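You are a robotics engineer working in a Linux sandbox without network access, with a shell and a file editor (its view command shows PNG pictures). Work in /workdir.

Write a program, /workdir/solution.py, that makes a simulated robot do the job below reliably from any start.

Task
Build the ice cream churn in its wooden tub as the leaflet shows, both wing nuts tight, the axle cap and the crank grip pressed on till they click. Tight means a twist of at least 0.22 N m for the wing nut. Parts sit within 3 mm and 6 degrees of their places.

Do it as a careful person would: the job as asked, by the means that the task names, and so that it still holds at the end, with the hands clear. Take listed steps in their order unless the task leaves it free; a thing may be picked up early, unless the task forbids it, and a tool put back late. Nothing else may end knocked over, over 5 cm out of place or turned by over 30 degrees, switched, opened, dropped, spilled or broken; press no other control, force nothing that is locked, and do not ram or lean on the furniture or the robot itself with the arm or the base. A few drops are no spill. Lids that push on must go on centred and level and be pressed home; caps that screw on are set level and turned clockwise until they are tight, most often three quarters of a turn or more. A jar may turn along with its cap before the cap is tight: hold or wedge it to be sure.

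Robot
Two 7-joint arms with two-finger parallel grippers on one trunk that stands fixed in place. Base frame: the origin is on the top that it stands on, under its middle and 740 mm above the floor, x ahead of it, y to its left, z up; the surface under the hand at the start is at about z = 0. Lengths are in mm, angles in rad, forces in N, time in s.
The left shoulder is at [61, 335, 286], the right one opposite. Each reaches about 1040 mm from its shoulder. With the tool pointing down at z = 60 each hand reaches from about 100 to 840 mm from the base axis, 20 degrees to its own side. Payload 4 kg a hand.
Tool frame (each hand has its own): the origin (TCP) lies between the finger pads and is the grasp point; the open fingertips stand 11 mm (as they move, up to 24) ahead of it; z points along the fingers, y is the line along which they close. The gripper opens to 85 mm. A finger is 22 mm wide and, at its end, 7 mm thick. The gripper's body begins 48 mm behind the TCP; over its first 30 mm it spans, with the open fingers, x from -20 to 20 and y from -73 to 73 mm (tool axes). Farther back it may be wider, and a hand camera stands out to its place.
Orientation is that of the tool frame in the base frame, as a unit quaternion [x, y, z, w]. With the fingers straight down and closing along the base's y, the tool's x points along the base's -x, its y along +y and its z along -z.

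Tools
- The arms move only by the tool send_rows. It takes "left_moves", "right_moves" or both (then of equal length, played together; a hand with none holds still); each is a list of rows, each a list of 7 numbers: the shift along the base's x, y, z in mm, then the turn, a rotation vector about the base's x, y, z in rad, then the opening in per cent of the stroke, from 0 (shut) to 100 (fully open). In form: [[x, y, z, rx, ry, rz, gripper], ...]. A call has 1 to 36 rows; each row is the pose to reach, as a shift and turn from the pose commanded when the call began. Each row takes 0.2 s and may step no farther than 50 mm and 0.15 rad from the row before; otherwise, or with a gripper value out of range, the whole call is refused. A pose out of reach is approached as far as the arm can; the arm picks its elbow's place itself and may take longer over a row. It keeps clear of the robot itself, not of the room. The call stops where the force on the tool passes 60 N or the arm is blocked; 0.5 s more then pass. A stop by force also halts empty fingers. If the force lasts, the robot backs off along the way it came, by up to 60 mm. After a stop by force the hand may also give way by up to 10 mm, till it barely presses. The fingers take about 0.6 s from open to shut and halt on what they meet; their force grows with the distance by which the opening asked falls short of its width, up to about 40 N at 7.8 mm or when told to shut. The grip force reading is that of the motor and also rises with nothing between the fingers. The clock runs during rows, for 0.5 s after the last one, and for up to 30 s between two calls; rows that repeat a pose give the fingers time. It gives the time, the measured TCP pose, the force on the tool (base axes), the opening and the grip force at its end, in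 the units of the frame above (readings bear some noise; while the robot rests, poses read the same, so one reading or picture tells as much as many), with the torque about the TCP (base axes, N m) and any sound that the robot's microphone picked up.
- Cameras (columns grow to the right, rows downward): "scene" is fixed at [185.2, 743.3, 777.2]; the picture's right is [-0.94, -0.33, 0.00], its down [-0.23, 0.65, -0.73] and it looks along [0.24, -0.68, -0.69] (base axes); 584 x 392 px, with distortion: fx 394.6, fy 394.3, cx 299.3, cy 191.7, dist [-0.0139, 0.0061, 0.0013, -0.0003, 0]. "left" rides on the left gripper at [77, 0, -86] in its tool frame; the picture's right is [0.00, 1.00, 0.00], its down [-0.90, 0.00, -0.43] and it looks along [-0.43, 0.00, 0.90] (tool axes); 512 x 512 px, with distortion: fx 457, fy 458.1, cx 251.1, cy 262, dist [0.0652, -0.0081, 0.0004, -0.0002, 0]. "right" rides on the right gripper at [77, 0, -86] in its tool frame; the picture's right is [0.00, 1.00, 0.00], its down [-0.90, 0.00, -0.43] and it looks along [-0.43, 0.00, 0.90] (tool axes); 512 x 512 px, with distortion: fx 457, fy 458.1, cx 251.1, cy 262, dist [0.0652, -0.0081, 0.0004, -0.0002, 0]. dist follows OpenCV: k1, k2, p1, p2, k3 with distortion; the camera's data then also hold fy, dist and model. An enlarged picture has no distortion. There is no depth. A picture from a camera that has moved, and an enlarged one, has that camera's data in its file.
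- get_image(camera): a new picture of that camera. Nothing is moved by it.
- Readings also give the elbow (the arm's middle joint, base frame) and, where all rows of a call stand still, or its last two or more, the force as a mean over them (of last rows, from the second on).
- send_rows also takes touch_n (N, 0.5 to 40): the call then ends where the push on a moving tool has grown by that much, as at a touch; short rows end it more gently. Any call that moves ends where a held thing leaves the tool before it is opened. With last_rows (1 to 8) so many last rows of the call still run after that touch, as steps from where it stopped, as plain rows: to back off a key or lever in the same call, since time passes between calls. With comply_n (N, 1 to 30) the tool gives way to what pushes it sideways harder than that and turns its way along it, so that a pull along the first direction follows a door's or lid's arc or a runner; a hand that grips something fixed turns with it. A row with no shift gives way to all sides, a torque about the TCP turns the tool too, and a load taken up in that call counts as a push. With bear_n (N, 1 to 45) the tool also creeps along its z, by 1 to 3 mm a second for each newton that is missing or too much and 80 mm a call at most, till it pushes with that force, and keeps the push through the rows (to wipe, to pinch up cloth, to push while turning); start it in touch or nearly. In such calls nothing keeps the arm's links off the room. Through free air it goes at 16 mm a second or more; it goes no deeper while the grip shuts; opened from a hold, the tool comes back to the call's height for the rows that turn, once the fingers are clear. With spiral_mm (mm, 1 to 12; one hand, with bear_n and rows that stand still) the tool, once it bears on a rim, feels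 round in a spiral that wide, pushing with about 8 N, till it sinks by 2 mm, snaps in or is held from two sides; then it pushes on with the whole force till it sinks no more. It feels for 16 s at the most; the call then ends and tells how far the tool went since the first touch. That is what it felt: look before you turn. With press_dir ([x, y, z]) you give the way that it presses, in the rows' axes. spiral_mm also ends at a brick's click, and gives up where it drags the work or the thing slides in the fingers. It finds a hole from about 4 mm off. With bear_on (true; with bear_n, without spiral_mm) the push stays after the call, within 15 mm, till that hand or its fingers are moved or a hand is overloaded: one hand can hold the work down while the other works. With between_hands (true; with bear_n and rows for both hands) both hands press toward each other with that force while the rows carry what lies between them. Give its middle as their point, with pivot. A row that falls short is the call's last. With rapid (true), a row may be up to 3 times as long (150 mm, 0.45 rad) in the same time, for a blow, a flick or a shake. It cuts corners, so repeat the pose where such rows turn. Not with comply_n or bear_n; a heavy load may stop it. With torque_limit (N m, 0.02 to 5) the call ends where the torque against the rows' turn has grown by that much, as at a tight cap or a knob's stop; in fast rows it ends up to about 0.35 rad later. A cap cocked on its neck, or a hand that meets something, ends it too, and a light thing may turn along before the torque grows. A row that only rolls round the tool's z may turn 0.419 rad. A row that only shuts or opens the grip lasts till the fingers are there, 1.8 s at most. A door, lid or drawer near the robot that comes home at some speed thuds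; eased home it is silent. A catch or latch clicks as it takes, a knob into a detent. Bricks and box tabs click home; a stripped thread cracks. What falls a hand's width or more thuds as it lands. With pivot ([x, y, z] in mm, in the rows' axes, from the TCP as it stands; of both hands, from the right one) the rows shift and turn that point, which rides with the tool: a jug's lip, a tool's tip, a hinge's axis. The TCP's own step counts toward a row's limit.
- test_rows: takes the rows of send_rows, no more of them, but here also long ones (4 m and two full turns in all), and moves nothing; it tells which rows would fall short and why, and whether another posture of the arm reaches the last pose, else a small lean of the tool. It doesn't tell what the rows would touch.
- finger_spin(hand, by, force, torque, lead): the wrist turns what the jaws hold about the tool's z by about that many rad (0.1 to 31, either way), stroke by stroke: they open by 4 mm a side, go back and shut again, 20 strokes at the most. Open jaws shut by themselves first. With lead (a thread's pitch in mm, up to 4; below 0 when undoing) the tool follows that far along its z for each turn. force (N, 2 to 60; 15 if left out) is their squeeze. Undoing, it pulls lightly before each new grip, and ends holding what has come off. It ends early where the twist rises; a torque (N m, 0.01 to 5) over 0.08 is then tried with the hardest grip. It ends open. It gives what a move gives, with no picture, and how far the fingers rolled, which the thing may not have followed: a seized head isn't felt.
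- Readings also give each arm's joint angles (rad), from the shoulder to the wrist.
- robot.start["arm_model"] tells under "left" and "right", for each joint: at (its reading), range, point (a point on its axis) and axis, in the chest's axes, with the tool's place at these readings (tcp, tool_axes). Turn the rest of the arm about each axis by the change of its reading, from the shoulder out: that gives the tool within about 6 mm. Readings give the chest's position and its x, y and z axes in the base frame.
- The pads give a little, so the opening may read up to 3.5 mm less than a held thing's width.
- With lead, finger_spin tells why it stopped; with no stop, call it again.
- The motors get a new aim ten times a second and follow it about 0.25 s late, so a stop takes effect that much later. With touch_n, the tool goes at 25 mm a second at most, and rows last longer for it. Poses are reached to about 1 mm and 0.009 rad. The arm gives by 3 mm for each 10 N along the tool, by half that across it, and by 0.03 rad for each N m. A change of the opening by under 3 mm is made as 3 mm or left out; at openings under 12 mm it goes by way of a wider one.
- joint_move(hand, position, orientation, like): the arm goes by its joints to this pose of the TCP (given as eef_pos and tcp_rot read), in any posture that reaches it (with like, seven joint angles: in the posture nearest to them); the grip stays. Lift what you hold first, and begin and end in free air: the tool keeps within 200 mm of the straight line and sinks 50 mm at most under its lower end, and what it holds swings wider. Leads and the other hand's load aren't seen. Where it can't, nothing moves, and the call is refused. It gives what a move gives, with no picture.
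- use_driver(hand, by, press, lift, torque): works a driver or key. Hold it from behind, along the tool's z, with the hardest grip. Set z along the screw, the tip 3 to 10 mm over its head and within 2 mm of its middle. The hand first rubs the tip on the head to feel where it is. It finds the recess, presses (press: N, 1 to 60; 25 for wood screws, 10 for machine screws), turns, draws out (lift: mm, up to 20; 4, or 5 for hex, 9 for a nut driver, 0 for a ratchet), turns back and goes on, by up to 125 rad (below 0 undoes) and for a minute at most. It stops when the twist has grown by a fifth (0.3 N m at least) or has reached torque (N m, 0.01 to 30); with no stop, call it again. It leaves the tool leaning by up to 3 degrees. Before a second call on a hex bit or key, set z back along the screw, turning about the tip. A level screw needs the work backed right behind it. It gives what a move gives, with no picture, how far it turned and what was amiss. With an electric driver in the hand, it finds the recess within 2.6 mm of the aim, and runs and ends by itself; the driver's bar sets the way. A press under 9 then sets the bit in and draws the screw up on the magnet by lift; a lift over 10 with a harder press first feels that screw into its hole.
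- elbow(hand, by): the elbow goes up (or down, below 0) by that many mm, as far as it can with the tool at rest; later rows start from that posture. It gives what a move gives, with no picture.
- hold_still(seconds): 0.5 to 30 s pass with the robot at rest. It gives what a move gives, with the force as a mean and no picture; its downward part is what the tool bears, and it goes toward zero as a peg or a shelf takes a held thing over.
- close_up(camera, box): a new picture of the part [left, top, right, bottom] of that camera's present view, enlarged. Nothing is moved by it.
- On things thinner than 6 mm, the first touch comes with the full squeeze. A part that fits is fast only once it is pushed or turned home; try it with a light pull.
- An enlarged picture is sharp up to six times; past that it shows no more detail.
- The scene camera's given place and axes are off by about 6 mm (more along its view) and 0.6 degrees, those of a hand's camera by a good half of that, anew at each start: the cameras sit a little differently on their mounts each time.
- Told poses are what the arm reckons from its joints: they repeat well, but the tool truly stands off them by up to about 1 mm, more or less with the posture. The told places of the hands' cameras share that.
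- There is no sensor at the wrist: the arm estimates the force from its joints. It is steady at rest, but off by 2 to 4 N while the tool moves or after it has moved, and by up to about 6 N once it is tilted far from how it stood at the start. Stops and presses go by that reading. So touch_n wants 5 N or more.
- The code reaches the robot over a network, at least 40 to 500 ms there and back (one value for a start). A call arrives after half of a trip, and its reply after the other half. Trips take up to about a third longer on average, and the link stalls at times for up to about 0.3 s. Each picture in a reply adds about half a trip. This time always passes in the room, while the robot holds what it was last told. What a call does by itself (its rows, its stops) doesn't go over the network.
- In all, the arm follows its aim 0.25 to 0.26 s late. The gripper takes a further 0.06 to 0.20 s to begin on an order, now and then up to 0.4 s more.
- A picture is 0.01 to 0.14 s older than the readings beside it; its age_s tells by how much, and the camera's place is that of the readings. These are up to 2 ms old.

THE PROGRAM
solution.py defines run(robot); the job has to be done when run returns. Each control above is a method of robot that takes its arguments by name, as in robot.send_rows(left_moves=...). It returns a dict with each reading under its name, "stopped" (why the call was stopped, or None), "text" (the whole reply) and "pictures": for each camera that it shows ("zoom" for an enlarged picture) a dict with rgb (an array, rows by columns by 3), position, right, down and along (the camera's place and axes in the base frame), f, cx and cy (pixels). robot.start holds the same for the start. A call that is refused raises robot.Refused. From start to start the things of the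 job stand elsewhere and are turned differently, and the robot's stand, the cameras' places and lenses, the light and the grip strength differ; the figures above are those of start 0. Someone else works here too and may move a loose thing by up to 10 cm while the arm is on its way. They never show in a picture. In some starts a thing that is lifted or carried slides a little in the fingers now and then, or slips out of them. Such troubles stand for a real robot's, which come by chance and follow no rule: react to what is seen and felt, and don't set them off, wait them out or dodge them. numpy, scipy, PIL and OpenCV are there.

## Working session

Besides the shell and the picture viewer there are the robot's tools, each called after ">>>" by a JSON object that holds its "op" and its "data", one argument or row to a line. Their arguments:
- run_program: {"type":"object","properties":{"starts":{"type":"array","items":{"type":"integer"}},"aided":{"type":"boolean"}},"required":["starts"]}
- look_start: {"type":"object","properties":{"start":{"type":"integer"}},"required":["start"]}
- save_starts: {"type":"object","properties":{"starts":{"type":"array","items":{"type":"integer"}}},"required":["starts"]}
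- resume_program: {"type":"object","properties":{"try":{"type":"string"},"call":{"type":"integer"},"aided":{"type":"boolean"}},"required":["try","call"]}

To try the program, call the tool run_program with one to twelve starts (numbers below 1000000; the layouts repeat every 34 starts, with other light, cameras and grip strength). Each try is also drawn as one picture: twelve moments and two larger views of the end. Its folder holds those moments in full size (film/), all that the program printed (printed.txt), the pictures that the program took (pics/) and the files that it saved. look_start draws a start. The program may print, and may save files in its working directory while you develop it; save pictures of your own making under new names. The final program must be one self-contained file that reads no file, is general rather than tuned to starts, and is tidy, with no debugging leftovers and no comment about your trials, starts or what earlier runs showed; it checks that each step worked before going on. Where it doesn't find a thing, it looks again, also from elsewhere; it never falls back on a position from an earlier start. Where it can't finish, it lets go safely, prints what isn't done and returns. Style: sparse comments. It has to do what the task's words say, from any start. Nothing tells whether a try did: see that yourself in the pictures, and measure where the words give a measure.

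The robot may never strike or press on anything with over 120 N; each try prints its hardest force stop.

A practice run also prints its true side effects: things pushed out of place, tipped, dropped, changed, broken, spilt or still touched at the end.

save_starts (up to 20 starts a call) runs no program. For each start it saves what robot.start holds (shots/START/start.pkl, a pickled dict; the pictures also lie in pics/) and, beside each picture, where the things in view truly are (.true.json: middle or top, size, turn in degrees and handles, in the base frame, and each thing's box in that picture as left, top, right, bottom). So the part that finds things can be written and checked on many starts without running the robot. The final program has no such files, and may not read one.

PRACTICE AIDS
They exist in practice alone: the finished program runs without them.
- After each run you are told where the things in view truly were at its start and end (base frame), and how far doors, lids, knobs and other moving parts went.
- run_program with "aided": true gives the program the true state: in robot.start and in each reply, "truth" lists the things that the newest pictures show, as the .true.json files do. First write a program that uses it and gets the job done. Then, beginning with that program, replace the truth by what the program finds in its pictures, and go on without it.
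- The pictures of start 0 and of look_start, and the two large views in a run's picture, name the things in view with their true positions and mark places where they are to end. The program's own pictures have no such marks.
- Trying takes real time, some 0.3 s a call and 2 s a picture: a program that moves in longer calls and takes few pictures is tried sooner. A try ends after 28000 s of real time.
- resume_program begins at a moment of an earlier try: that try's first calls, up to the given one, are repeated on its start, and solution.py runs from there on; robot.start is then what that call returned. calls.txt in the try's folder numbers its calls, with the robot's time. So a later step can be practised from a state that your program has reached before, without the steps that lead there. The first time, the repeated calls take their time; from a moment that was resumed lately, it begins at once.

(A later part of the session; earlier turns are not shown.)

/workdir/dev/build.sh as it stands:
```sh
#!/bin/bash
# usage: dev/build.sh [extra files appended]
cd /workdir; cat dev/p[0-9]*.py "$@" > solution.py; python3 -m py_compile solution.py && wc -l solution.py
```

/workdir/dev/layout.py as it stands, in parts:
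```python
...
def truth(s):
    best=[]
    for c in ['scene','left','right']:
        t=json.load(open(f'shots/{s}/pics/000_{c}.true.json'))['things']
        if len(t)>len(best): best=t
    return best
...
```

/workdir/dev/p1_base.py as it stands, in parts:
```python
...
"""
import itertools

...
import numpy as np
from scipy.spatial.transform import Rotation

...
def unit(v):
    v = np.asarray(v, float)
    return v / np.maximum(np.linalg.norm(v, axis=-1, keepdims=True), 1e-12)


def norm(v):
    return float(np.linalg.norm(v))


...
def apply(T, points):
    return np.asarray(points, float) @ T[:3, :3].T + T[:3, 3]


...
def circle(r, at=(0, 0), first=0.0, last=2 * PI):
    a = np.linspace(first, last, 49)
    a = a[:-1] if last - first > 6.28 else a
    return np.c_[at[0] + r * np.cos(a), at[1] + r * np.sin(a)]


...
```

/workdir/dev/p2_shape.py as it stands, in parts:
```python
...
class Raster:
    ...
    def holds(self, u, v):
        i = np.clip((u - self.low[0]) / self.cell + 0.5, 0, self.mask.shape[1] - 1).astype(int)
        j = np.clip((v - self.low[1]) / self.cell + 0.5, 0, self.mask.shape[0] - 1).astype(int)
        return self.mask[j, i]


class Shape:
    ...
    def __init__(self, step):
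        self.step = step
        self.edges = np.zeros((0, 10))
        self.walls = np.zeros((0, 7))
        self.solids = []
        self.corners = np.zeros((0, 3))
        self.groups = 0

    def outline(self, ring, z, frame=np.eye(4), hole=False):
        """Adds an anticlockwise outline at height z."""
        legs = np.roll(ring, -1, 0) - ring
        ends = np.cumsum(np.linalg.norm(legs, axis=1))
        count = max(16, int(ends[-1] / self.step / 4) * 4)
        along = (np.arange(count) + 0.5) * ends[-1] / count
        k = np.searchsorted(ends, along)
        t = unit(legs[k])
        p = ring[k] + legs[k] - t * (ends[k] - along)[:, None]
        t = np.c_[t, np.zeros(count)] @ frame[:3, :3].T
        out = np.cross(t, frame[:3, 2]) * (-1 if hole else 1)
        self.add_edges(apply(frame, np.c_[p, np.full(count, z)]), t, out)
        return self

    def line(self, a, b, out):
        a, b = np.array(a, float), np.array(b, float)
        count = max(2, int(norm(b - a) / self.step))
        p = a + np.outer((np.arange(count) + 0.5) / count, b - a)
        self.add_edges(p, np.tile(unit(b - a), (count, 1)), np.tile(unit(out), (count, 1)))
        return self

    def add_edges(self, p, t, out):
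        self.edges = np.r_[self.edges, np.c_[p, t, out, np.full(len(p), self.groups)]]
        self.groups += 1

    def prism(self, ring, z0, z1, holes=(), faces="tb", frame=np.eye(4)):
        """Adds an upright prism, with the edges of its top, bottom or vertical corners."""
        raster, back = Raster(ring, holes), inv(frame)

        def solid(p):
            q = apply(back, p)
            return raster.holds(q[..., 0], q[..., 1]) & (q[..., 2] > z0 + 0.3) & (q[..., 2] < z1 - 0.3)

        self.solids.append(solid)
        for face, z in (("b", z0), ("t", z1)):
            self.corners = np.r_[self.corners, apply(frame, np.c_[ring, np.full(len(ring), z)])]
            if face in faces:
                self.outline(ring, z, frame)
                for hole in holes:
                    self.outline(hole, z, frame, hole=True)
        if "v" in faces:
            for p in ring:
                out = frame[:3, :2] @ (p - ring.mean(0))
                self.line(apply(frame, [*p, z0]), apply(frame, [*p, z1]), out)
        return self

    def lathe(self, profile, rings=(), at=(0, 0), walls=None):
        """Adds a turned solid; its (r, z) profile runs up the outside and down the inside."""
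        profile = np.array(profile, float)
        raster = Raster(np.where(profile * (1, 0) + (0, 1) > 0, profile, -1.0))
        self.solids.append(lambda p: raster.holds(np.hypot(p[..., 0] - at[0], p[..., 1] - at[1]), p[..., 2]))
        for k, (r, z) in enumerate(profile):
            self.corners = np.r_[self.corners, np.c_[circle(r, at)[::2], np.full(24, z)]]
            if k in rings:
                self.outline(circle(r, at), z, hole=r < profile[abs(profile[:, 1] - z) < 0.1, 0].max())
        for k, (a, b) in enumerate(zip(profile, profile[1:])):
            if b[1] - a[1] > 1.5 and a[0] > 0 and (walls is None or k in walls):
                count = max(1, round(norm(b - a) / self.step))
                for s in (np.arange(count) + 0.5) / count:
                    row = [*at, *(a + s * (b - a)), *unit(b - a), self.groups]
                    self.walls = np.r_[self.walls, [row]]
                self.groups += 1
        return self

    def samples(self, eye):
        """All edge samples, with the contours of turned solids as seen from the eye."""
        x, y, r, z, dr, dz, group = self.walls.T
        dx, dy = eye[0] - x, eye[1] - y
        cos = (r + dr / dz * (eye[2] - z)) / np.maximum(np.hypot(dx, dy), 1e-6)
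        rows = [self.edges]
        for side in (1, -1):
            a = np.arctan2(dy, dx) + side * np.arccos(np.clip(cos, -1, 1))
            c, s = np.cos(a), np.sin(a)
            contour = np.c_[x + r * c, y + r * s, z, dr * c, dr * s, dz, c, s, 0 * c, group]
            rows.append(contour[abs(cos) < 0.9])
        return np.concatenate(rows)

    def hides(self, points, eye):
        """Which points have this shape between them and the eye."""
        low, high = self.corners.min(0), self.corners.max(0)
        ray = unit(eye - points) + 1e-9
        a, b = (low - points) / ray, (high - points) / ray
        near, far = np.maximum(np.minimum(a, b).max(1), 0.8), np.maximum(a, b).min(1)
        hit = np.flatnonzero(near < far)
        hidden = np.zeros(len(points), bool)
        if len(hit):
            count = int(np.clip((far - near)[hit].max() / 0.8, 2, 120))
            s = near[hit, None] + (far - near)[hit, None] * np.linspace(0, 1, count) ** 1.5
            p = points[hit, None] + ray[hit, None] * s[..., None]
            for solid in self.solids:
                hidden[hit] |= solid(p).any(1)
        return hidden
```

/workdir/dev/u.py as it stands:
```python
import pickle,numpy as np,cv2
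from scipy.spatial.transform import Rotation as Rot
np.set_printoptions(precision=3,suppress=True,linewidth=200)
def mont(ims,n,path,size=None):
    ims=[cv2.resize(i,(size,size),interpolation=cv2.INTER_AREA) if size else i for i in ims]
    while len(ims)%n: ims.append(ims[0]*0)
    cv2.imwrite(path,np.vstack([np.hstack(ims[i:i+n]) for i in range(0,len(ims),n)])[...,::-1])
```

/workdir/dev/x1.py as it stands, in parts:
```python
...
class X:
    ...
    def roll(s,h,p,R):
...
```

```bash
cd /workdir; head -c 4500 runs/008_start0/printed.txt; cat runs/008_start0/calls.txt | cut -c1-200 | head -8
```

```text
right dq [ 0.789 -0.786  1.525 -1.03  -0.688  0.004 -2.354] dev 110 sink 0 dt 7.6 qerr [-0.079  0.004 -0.04  -0.007 -0.038  0.004  0.017] err [-0.225 -0.644  0.375] [-0.     0.003  0.004] None
{'stopped': None, 'text': 'time: 7.6\nleft_eef_pos: [440.0, 133.9, 344.6]\nleft_tcp_rot: [-0.001, 1.0, 0.0, 0.0]\nleft_wrist_force: [-0.1, 0.0, 0.1]\nleft_ft_torque: [0.01, -0.01, 0.0]\nleft_grip_width: 85.2\nleft_grip_force: 0.0\nleft_joint angles: [0.117, 0.319, -0.508, 1.396, 0.154, 1.464, 2.52]\nleft_elbow: [189.1, 321.0, 685.9]\nright_eef_pos: [450.1, -329.2, 851.8]\nright_tcp_rot: [0.842, 0.002, 0.539, -0.001]\nright_wrist_force: [1.8, -1.5, -1.3]\nright_ft_torque: [0.07, 0.16, 0.18]\nright_grip_width: 85.2\nright_grip_force: 0.1\nright_joint angles: [-0.079, -0.096, -0.04, 0.593, -0.038, 1.504, 0.017]\nright_elbow: [19.0, -332.0, 705.2]\nchest position: [0.1, -0.0, 285.7]\nchest axes: [[1.0, 0.0, 0.0], [0.0, 1.0, 0.0], [0.0, 0.0, 1.0]]', 'time': 7.6, 'left_eef_pos': [440.0, 133.9, 344.6], 'left_tcp_rot': [-0.001, 1.0, 0.0, 0.0], 'left_wrist_force': [-0.1, 0.0, 0.1], 'left_ft_torque': [0.01, -0.01, 0.0], 'left_grip_width': 85.2, 'left_grip_force': 0.0, 'left_joint angles':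 [0.117, 0.319, -0.508, 1.396, 0.154, 1.464, 2.52], 'left_elbow': [189.1, 321.0, 685.9], 'right_eef_pos': [450.1, -329.2, 851.8], 'right_tcp_rot': [0.842, 0.002, 0.539, -0.001], 'right_wrist_force': [1.8, -1.5, -1.3], 'right_ft_torque': [0.07, 0.16, 0.18], 'right_grip_width': 85.2, 'right_grip_force': 0.1, 'right_joint angles': [-0.079, -0.096, -0.04, 0.593, -0.038, 1.504, 0.017], 'right_elbow': [19.0, -332.0, 705.2], 'chest position': [0.1, -0.0, 285.7], 'chest axes': [[1.0, 0.0, 0.0], [0.0, 1.0, 0.0], [0.0, 0.0, 1.0]], 'truth': [{'name': 'freezer block', 'centre': [344.0, 179.0, 66.0], 'size': [48.0, 22.0, 131.0], 'yaw': -44.0, 'tilt': 0, 'foot_top_z': [0.0, 131.0]}, {'name': 'freezer block', 'centre': [521.0, 70.0, 66.0], 'size': [48.0, 22.0, 131.0], 'yaw': 139.0, 'tilt': 0, 'foot_top_z': [0.0, 131.0]}, {'name': 'cream can', 'centre': [574.0, 232.0, 64.0], 'size': [92.0, 92.0, 128.0], 'yaw': 108.0, 'tilt': 0, 'foot_top_z': [0.0, 128.0]}, {'name': 'churn paddle', 'centre': [353.0, -324.0, 86.0], 'size': [80.0, 80.0, 171.0], 'yaw': 41.0, 'tilt': 0, 'foot_top_z': [0.0, 171.0]}, {'name': 'clear churn cover', 'centre': [497.0, 381.0, 11.0], 'size': [98.0, 98.0, 21.0], 'yaw': -126.0, 'tilt': 0, 'foot_top_z': [0.0, 21.0]}, {'name': 'churn bridge', 'centre': [397.0, -189.0, 26.0], 'size': [252.0, 34.0, 51.0], 'yaw': -164.0, 'tilt': 0, 'foot_top_z': [0.0, 51.0]}, {'name': 'brass bush', 'centre': [310.0, 238.0, 9.0], 'size': [25.0, 25.0, 18.0], 'yaw': 68.0, 'tilt': 0, 'foot_top_z': [0.0, 18.0]}, {'name': 'small gear', 'centre': [160.0, 89.0, 5.0], 'size': [41.0, 41.0, 10.0], 'yaw': -150.0, 'tilt': 0, 'foot_top_z': [0.0, 10.0]}, {'name': 'large gear', 'centre': [124.0, -125.0, 11.0], 'size': [65.0, 65.0, 22.0], 'yaw': 83.0, 'tilt': 0, 'foot_top_z': [0.0, 22.0]}, {'name': 'crank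 arm', 'centre': [670.0, -255.0, 15.0], 'size': [90.0, 36.0, 30.0], 'yaw': -89.0, 'tilt': 0, 'foot_top_z': [0.0, 30.0]}, {'name': 'wing nut', 'centre': [412.0, 230.0, 9.0], 'size': [38.0, 16.0, 18.0], 'yaw': -136.0, 'tilt': 0, 'foot_top_z': [0.0, 18.0]}, {'name': 'wing nut', 'centre': [551.0, -16.0, 9.0], 'size': [38.0, 16.0, 18.0], 'yaw': 139.0, 'tilt': 0, 'foot_top_z': [0.0, 18.0]}, {'name': 'axle cap', 'centre': [165.0, -213.0, 8.0], 'size': [22.0, 22.0, 16.0], 'yaw': -150.0, 'tilt': 0, 'foot_top_z': [0.0, 16.0]}, {'name': 'wooden crank grip', 'centre': [259.0, -310.0, 12.0], 'size': [27.0, 27.0, 40.0], 'yaw': -33.0, 'tilt': 84, 'foot_top_z': [-3.0, 28.0]}, {'name': 'churn tub', 'centre': [345.0, 0.0, 90.0], 'size': [248.0, 186.0, 180.0], 'yaw': -90.0, 'tilt': 0, 'foot_top_z': [0.0, 180.0]}, {'name': 'leaflet', 'centre': [749.0, 36.0, 133.0], 'size': [420.0, 193.0, 265.0], 'yaw': -90.0, 'tilt': 0, 'foot_top_z': [0.0, 265.0]}]}
left dq [ 0.394 -0.423  0.508 -0.217 -0.298  0.085 -2.502] dev 18 sink 0 dt 8.1 qerr [-0.062  0.003 -0.054 -0.003 -0.004  0.003  0.012] err [ 0.144  0.002 -0.291] [ 0.007 -0.003 -0.004] None
left dq [-0.369 -0.168  0.054  0.247  0.145 -0.01  -0.023] dev 15 sink 0 dt 2.2 qerr [ 0.002 -0.003  0.002  0.005  0.001 -0.004 -0.004] err [-0.229  0.4   -0.173] [-0.001 -0.003  0.002] None
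left dq [ 1.112  0.108 -0.002 -0.035 -0.034 -0.142  0.011] dev 57 sink 0 dt 4.0 qerr [-0.042 -0.    -0.03   0.002 -0.013  0.     0.012] err [-0.181  0.221 -0.176] [-0.002  0.002 -0.   ] No1 7.6 s joint_move
2 15.7 s joint_move
3 15.8 s get_image
4 17.9 s joint_move
5 18.1 s get_image
6 21.9 s joint_move
7 22.1 s get_image
8 24.9 s joint_move
```

View /workdir/runs/008_start0/film.png

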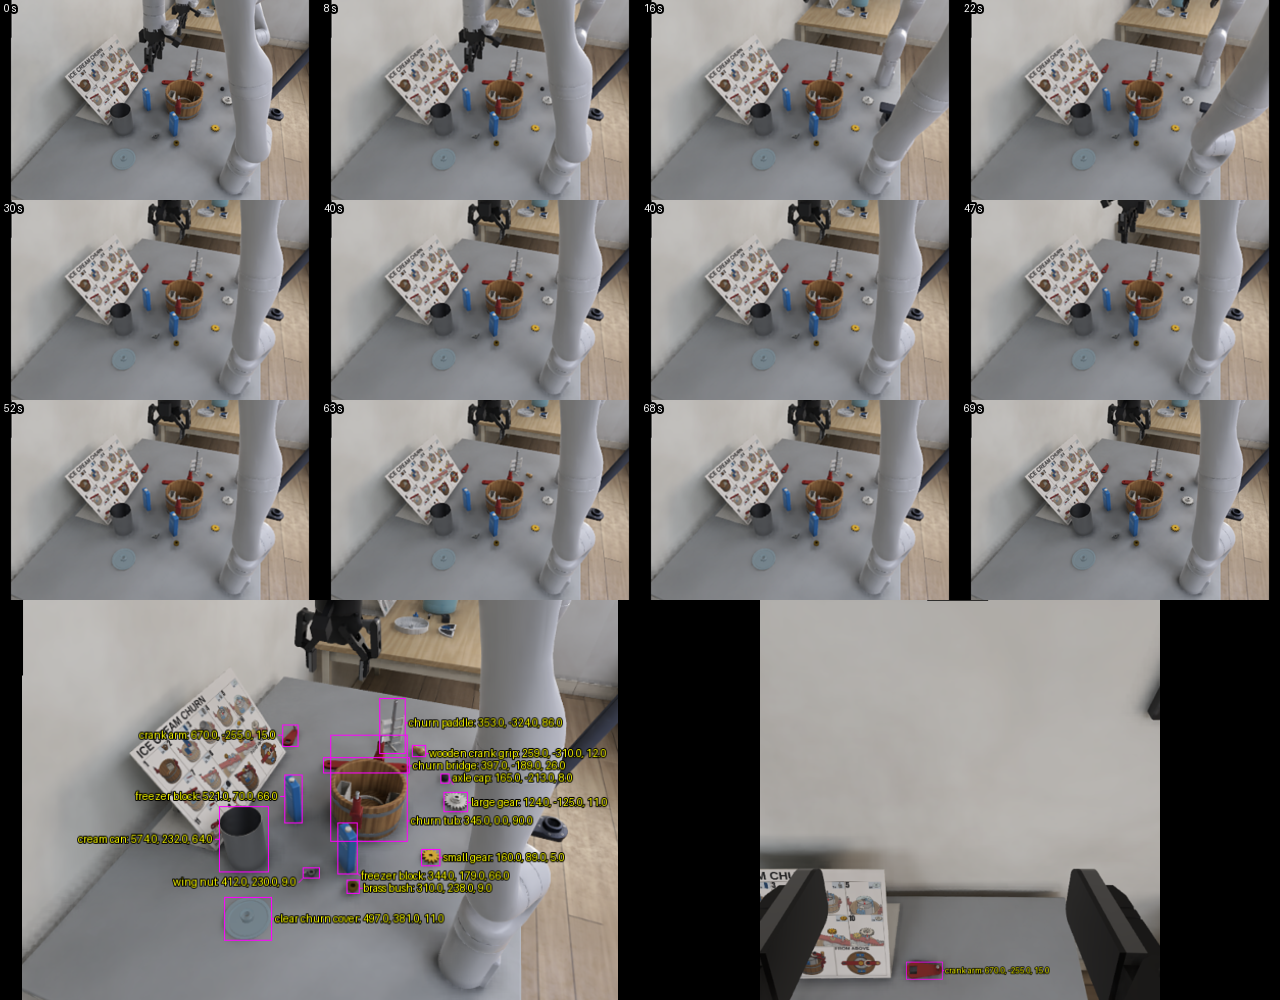

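```bash
cd /workdir
python3 - <<'EOF'
import re
s=open('dev/p1_base.py').read()
s=s.replace("from scipy.spatial.transform import Rotation","from scipy.spatial import cKDTree\nfrom scipy.spatial.transform import Rotation")
s+='''

def spaced(path, step):
    """Evenly spaced points along a polyline, and its direction at each."""
    legs = np.diff(path, axis=0)
    ends = np.cumsum(np.linalg.norm(legs, axis=1))
    count = max(16, int(ends[-1] / step / 4) * 4)
    along = (np.arange(count) + 0.5) * ends[-1] / count
    k = np.searchsorted(ends, along)
    return path[k + 1] - unit(legs[k]) * (ends[k] - along)[:, None], unit(legs[k])


def raised(points, z):
    return np.c_[points, np.full(len(points), z)]
'''
open('dev/p1_base.py','w').write(s)
s=open('dev/p2_shape.py').read()
s=s.replace('''        legs = np.roll(ring, -1, 0) - ring
        ends = np.cumsum(np.linalg.norm(legs, axis=1))
        count = max(16, int(ends[-1] / self.step / 4) * 4)
        along = (np.arange(count) + 0.5) * ends[-1] / count
        k = np.searchsorted(ends, along)
        t = unit(legs[k])
        p = ring[k] + legs[k] - t * (ends[k] - along)[:, None]
        t = np.c_[t, np.zeros(count)] @ frame[:3, :3].T
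        out = np.cross(t, frame[:3, 2]) * (-1 if hole else 1)
        self.add_edges(apply(frame, np.c_[p, np.full(count, z)]), t, out)
''','''        p, t = spaced(np.r_[ring, ring[:1]], self.step)
        t = raised(t, 0) @ frame[:3, :3].T
        self.add_edges(apply(frame, raised(p, z)), t, np.cross(t, frame[:3, 2]) * (-1 if hole else 1))
''')
s=s.replace("self.corners = np.zeros((0, 3))","self.skin = np.zeros((0, 3))")
s=s.replace('''        self.solids.append(solid)
        for face, z in (("b", z0), ("t", z1)):
            self.corners = np.r_[self.corners, apply(frame, np.c_[ring, np.full(len(ring), z)])]
''','''        self.solids.append(solid)
        rim = np.r_[ring, spaced(np.r_[ring, ring[:1]], 1.5 * self.step)[0]]
        skin = [raised(rim, z) for z in np.linspace(z0, z1, int((z1 - z0) / self.step / 1.5) + 2)]
        grid = np.mgrid[tuple(map(slice, ring.min(0), ring.max(0), [2 * self.step] * 2))].reshape(2, -1).T
        skin.append(raised(grid[raster.holds(*grid.T)], z1))
        self.skin = np.r_[self.skin, apply(frame, np.concatenate(skin))]
        for face, z in (("b", z0), ("t", z1)):
''')
s=s.replace('''        for k, (r, z) in enumerate(profile):
            self.corners = np.r_[self.corners, np.c_[circle(r, at)[::2], np.full(24, z)]]
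            if k in rings:
                self.outline(circle(r, at), z, hole=r < profile[abs(profile[:, 1] - z) < 0.1, 0].max())
''','''        for r, z in np.r_[profile, spaced(profile, 1.5 * self.step)[0]]:
            self.skin = np.r_[self.skin, raised(spaced(circle(r + 0.01, at), 1.5 * self.step)[0], z)]
        for r, z in profile[list(rings)]:
            self.outline(circle(r, at), z, hole=r < profile[abs(profile[:, 1] - z) < 0.1, 0].max())
''')
s=s.replace("low, high = self.corners.min(0), self.corners.max(0)","low, high = self.box")
s=s.replace('''    def samples(self, eye):''','''    @functools.cached_property
    def box(self):
        return np.array([self.skin.min(0), self.skin.max(0)])

    @functools.cached_property
    def tree(self):
        return cKDTree(self.skin)

    @functools.cached_property
    def sparse(self):
        """A few points that are spread over the whole surface."""
        picked, apart = [], np.full(len(self.skin), np.inf)
        while apart.max() > 5 and len(picked) < 150:
            picked.append(self.skin[apart.argmax()])
            apart = np.minimum(apart, np.linalg.norm(self.skin - picked[-1], axis=1))
        return np.array(picked)

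    def samples(self, eye):''')
open('dev/p2_shape.py','w').write(s)
s=open('dev/p1_base.py').read()
s=s.replace("import itertools","import functools\nimport itertools")
s=s.replace('''    a = np.linspace(first, last, 49)
    a = a[:-1] if last - first > 6.28 else a
''','''    a = np.linspace(first, last, 49)
''')
open('dev/p1_base.py','w').write(s)
EOF
cat > dev/t.py <<'EOF'
exec(open('dev/d_fit.py').read())
import time
for n in 'block can paddle cover bridge nut bush small_gear large_gear crank cap grip tub'.split():
    t=time.time(); s=eval('make_'+n)(); print(n,len(s.skin),len(s.edges),len(s.sparse),s.box.ravel(),round(time.time()-t,2))
EOF
python3 dev/t.py
cat > dev/t2.py <<'EOF'
import sys; sys.path.insert(0,'dev')
from layout import *
for s in range(34):
    t=truth(s); tub=[a for a in t if 'tub' in a['name']][0]; l=[a for a in t if 'leaf' in a['name']]
    if not l: print(s,'none'); continue
    l=l[0]; a=np.radians(tub['yaw']); d=np.array(l['centre'][:2])-tub['centre'][:2]
    st=pickle.load(open(f'shots/{s}/start.pkl','rb'))
    print(s,tub['centre'][:2],tub['yaw'],'leaf',l['yaw'],l['size'],np.round([d@[np.cos(a),np.sin(a)],d@[-np.sin(a),np.cos(a)]]),st['left_eef_pos'],st['right_eef_pos'])
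EOF
python3 dev/t2.py
```

```text
block 2332 308 150 [-24. -11.   0.  24.  11. 131.] 0.02
can 4400 284 150 [-45.86 -45.86   0.    45.86  45.86 128.  ] 0.02
paddle 2837 620 150 [-40. -40.   0.  40.  40. 171.] 0.02
cover 2676 400 150 [-48.91 -48.91   0.    48.91  48.91  21.  ] 0.02
bridge 1874 600 150 [-128.  -22.    0.  128.   22.   51.] 0.01
nut 866 360 30 [-19.    -7.96   0.    19.     7.96  18.  ] 0.01
bush 980 264 42 [-12.46 -12.46   0.    12.46  12.46  18.  ] 0.0
small_gear 1480 408 70 [-20.5 -20.5   0.   20.5  20.5  10. ] 0.0
large_gear 2783 652 150 [-32.23 -32.23   0.    32.23  32.23  22.  ] 0.01
crank 1258 392 104 [-18. -18.   0.  72.  18.  30.] 0.01
cap 932 192 42 [-10.96 -10.96   0.    10.96  10.96  16.  ] 0.0
grip 1368 116 73 [-13.45 -13.45   0.    13.45  13.45  40.  ] 0.01
tub 17494 564 150 [-124.    -92.88    0.    124.     92.88  180.  ] 0.11
0 [345.0, 0.0] -90.0 leaf -90.0 [420.0, 193.0, 265.0] [-36. 404.] [439.9, 133.9, 344.7] [454.8, -297.8, 286.4]
1 [345.0, 0.0] -90.0 leaf -78.0 [420.0, 193.0, 265.0] [-84. 359.] [436.0, 147.8, 289.5] [414.1, -200.5, 377.9]
2 [295.0, 50.0] -90.0 leaf -90.0 [420.0, 193.0, 265.0] [-16. 402.] [428.4, 165.6, 354.2] [412.8, -203.2, 338.7]
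3 [345.0, 0.0] -90.0 leaf -89.0 [420.0, 193.0, 265.0] [-31. 365.] [445.6, 113.1, 313.2] [447.2, -308.7, 305.8]
4 [345.0, 100.0] -90.0 leaf -87.0 [420.0, 193.0, 265.0] [ 63. 366.] [447.7, 309.5, 370.9] [452.5, -81.7, 277.8]
5 [550.0, 5.0] -180.0 leaf 179.0 [420.0, 193.0, 265.0] [-28. 389.] [431.0, 160.4, 297.1] [426.4, -171.9, 319.4]
6 [350.0, -216.0] -45.0 leaf -43.0 [420.0, 193.0, 265.0] [-100.  380.] [543.4, -15.5, 291.4] [456.8, -603.1, 278.2]
7 [345.0, 0.0] -90.0 leaf -94.0 [420.0, 193.0, 265.0] [ 44. 373.] [451.0, 88.8, 302.9] [447.4, -308.5, 281.2]
8 [550.0, 5.0] -180.0 leaf -177.0 [420.0, 193.0, 265.0] [ 41. 399.] [438.7, 138.0, 340.9] [487.7, -239.6, 311.6]
9 [345.0, -100.0] -90.0 leaf -89.0 [420.0, 193.0, 265.0] [ 35. 367.] [362.7, 98.0, 350.9] [472.8, -268.6, 339.0]
10 [345.0, 0.0] -90.0 leaf -92.0 [420.0, 193.0, 265.0] [-37. 365.] [450.8, 88.7, 281.3] [381.7, -256.0, 368.2]
11 [295.0, 50.0] -90.0 leaf -90.0 [420.0, 193.0, 265.0] [  0. 404.] [427.8, 168.8, 330.2] [429.4, -164.5, 289.3]
12 [245.0, 100.0] -90.0 leaf -90.0 [420.0, 193.0, 265.0] [ 24. 383.] [483.2, 416.1, 320.8] [452.3, -82.6, 297.7]
13 [350.0, -216.0] -45.0 leaf -45.0 [420.0, 193.0, 265.0] [ 20. 392.] [456.9, -53.1, 369.6] [407.8, -460.7, 298.9]
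14 [345.0, 0.0] -90.0 leaf -91.0 [420.0, 193.0, 265.0] [-44. 392.] [430.6, 160.3, 327.2] [421.7, -183.1, 322.0]
15 [195.0, 50.0] -90.0 leaf -89.0 [420.0, 193.0, 265.0] [-101.  366.] [411.2, 205.5, 298.8] [358.7, -113.6, 355.3]
16 [345.0, -200.0] -90.0 leaf -91.0 [420.0, 193.0, 265.0] [ 41. 407.] [460.3, -6.4, 362.0] [437.2, -426.2, 327.0]
17 [600.0, -55.0] 0.0 leaf -1.0 [420.0, 193.0, 265.0] [ 19. 389.] [419.6, 189.0, 356.8] [431.8, -157.9, 296.0]
18 [550.0, -5.0] 0.0 leaf 3.0 [420.0, 193.0, 265.0] [ 20. 402.] [473.3, 268.0, 317.0] [421.9, -183.4, 356.8]
19 [550.0, -5.0] 0.0 leaf 0.0 [420.0, 193.0, 265.0] [  0. 404.] [397.0, 232.1, 314.1] [364.4, -93.8, 359.2]
20 [550.0, 5.0] -180.0 leaf 178.0 [420.0, 193.0, 265.0] [ 47. 396.] [433.6, 150.9, 339.1] [357.2, -117.4, 379.1]
21 [245.0, -100.0] -90.0 leaf -91.0 [420.0, 193.0, 265.0] [  7. 402.] [446.7, 110.7, 322.1] [475.1, -265.6, 310.9]
22 [345.0, -100.0] -90.0 leaf -89.0 [420.0, 193.0, 265.0] [ -9. 402.] [361.9, 103.4, 362.1] [464.1, -283.9, 308.0]
23 none
24 [550.0, -5.0] 0.0 leaf 3.0 [420.0, 193.0, 265.0] [-74. 402.] [369.8, 69.1, 353.9] [468.9, -275.2, 295.4]
25 [350.0, -145.0] -45.0 leaf -41.0 [420.0, 193.0, 265.0] [ 35. 395.] [541.7, -44.9, 300.1] [247.0, -756.1, 302.0]
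26 [350.0, -216.0] -45.0 leaf -43.0 [420.0, 193.0, 265.0] [  8. 400.] [540.7, -53.9, 304.5] [346.6, -465.2, 355.0]
27 [345.0, 100.0] -90.0 leaf -92.0 [420.0, 193.0, 265.0] [-62. 400.] [420.5, 185.6, 337.7] [440.7, -131.8, 324.3]
28 [350.0, -216.0] -45.0 leaf -46.0 [420.0, 193.0, 265.0] [-32. 392.] [455.9, -61.1, 385.5] [345.3, -509.7, 362.1]
29 [345.0, -100.0] -90.0 leaf -89.0 [420.0, 193.0, 265.0] [ -2. 388.] [365.1, 91.2, 350.8] [451.2, -303.4, 283.4]
30 none
31 [295.0, 50.0] -90.0 leaf -90.0 [420.0, 193.0, 265.0] [  0. 404.] [401.6, 223.3, 286.5] [439.8, -135.7, 293.2]
32 [350.0, -216.0] -45.0 leaf -49.0 [420.0, 193.0, 265.0] [-42. 347.] [455.8, -60.0, 385.3] [420.6, -465.3, 380.6]
33 [550.0, 5.0] -180.0 leaf -179.0 [420.0, 193.0, 265.0] [-96. 369.] [415.5, 196.6, 326.3] [432.1, -156.7, 329.2]
```

```bash
cd /workdir; python3 -c "
import sys; sys.path.insert(0,'dev')
from u import *
ims=[cv2.resize(cv2.imread(f'shots/{s}/pics/000_scene.png')[...,::-1],(292,196),interpolation=cv2.INTER_AREA) for s in range(34)]
mont(ims,6,'pics/m.png')
"
```

```text
(no output)
```

View /workdir/pics/m.png

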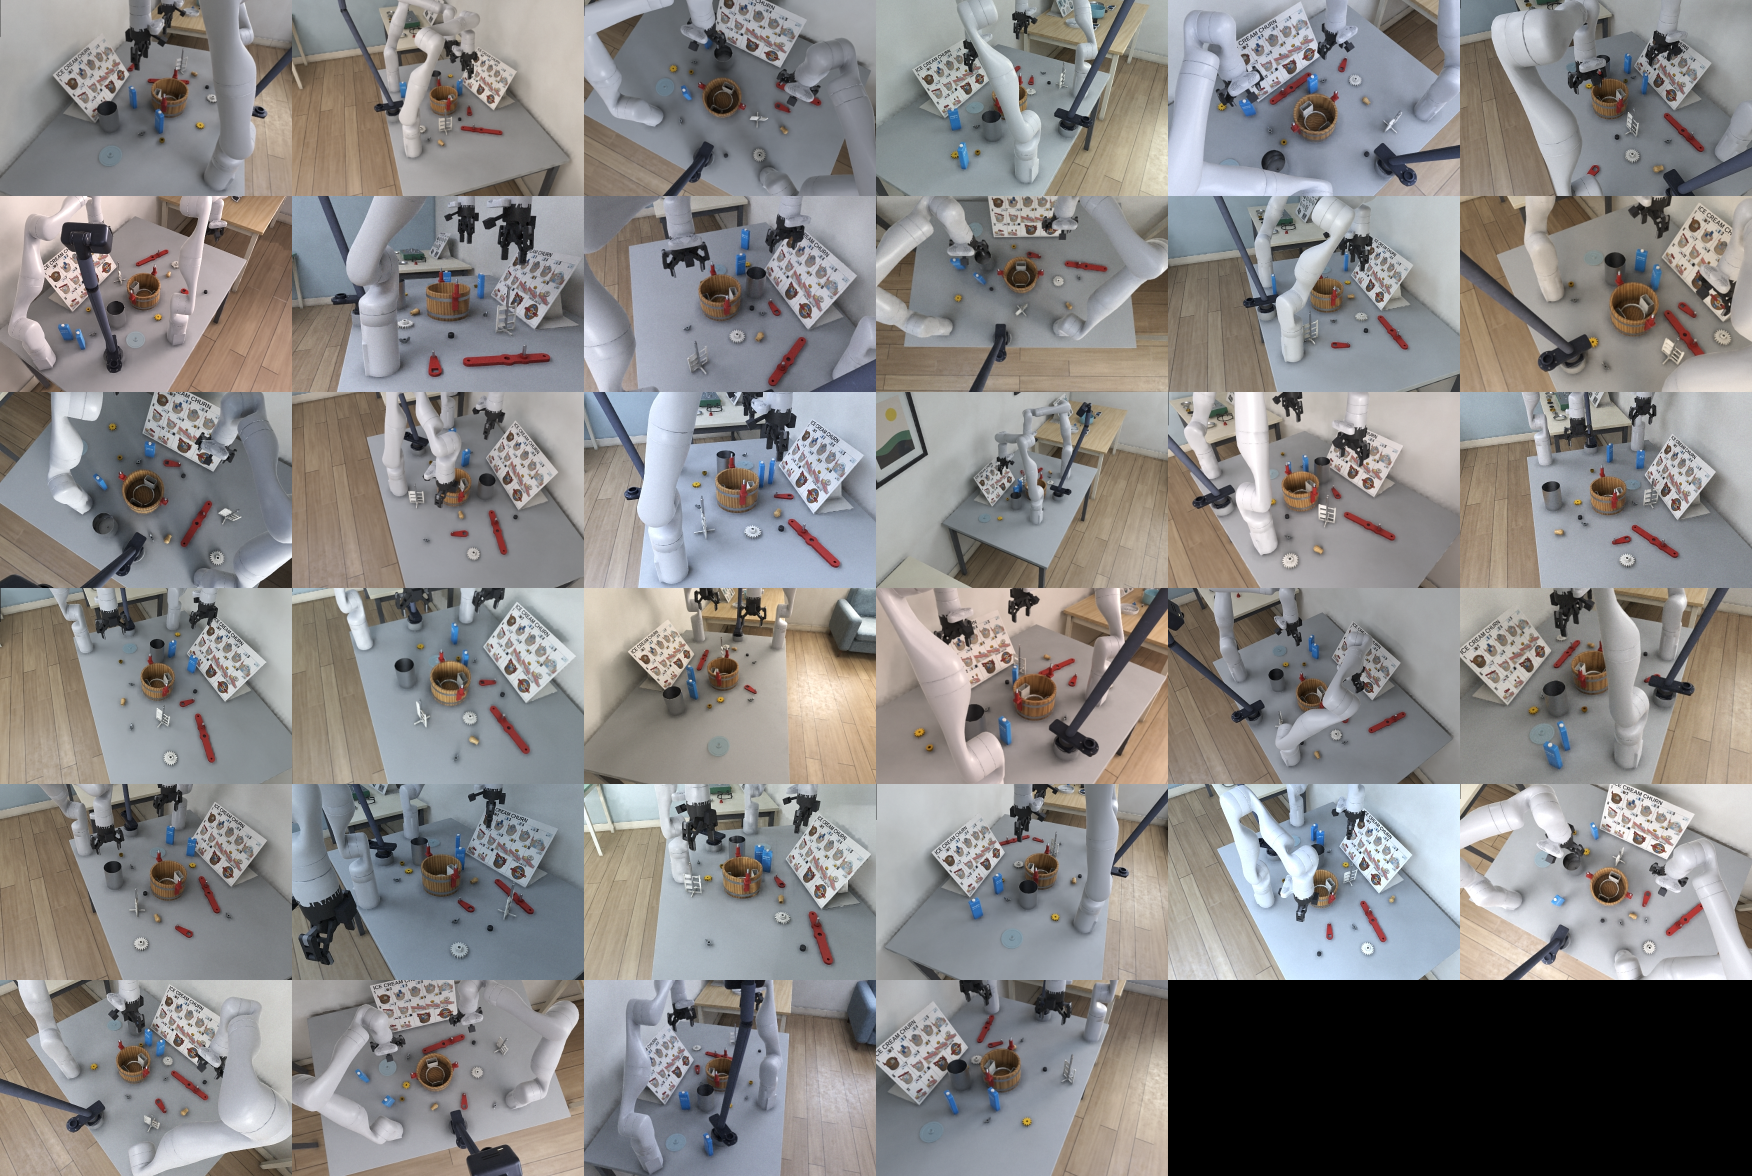

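```bash
cd /workdir; cat > dev/t2.py <<'EOF'
import sys; sys.path.insert(0,'dev')
from layout import *
im=np.full((800,1200,3),255,np.uint8); names={}
for s in range(34):
    t=truth(s); tub=[a for a in t if 'tub' in a['name']][0]; a=np.radians(tub['yaw'])
    for l in t:
        d=np.array(l['centre'][:2])-tub['centre'][:2]; p=np.array([d@[np.cos(a),np.sin(a)],d@[-np.sin(a),np.cos(a)]])
        names.setdefault(l['name'],[]).append(p)
        cv2.putText(im,l['name'].split()[-1][:2],(int(600+p[0]),int(450-p[1])),0,.4,(0,0,0))
for k in range(-500,501,100): cv2.line(im,(600+k,0),(600+k,800),(255,200,200)); cv2.line(im,(0,450+k),(1200,450+k),(255,200,200))
cv2.imwrite('pics/m.png',im)
for n,p in names.items(): print(n,len(p),np.min(p,0).round(),np.max(p,0).round())
EOF
python3 dev/t2.py
```

```text
freezer block 68 [-486. -263.] [100. 300.]
cream can 33 [-281. -282.] [ 63. 241.]
churn paddle 34 [ -27. -302.] [412. 225.]
clear churn cover 32 [-475. -122.] [-91. 316.]
churn bridge 34 [26. 15.] [430. 294.]
brass bush 32 [-450. -180.] [ 13. 278.]
small gear 33 [-437. -217.] [ 22. 349.]
large gear 34 [  50. -265.] [437. 323.]
crank arm 34 [ -51. -261.] [366. 325.]
wing nut 65 [-413. -239.] [422. 232.]
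axle cap 33 [-173. -286.] [404. 258.]
wooden crank grip 32 [ -45. -284.] [417. 326.]
churn tub 34 [0. 0.] [0. 0.]
leaflet 32 [-101.  347.] [ 63. 407.]
```

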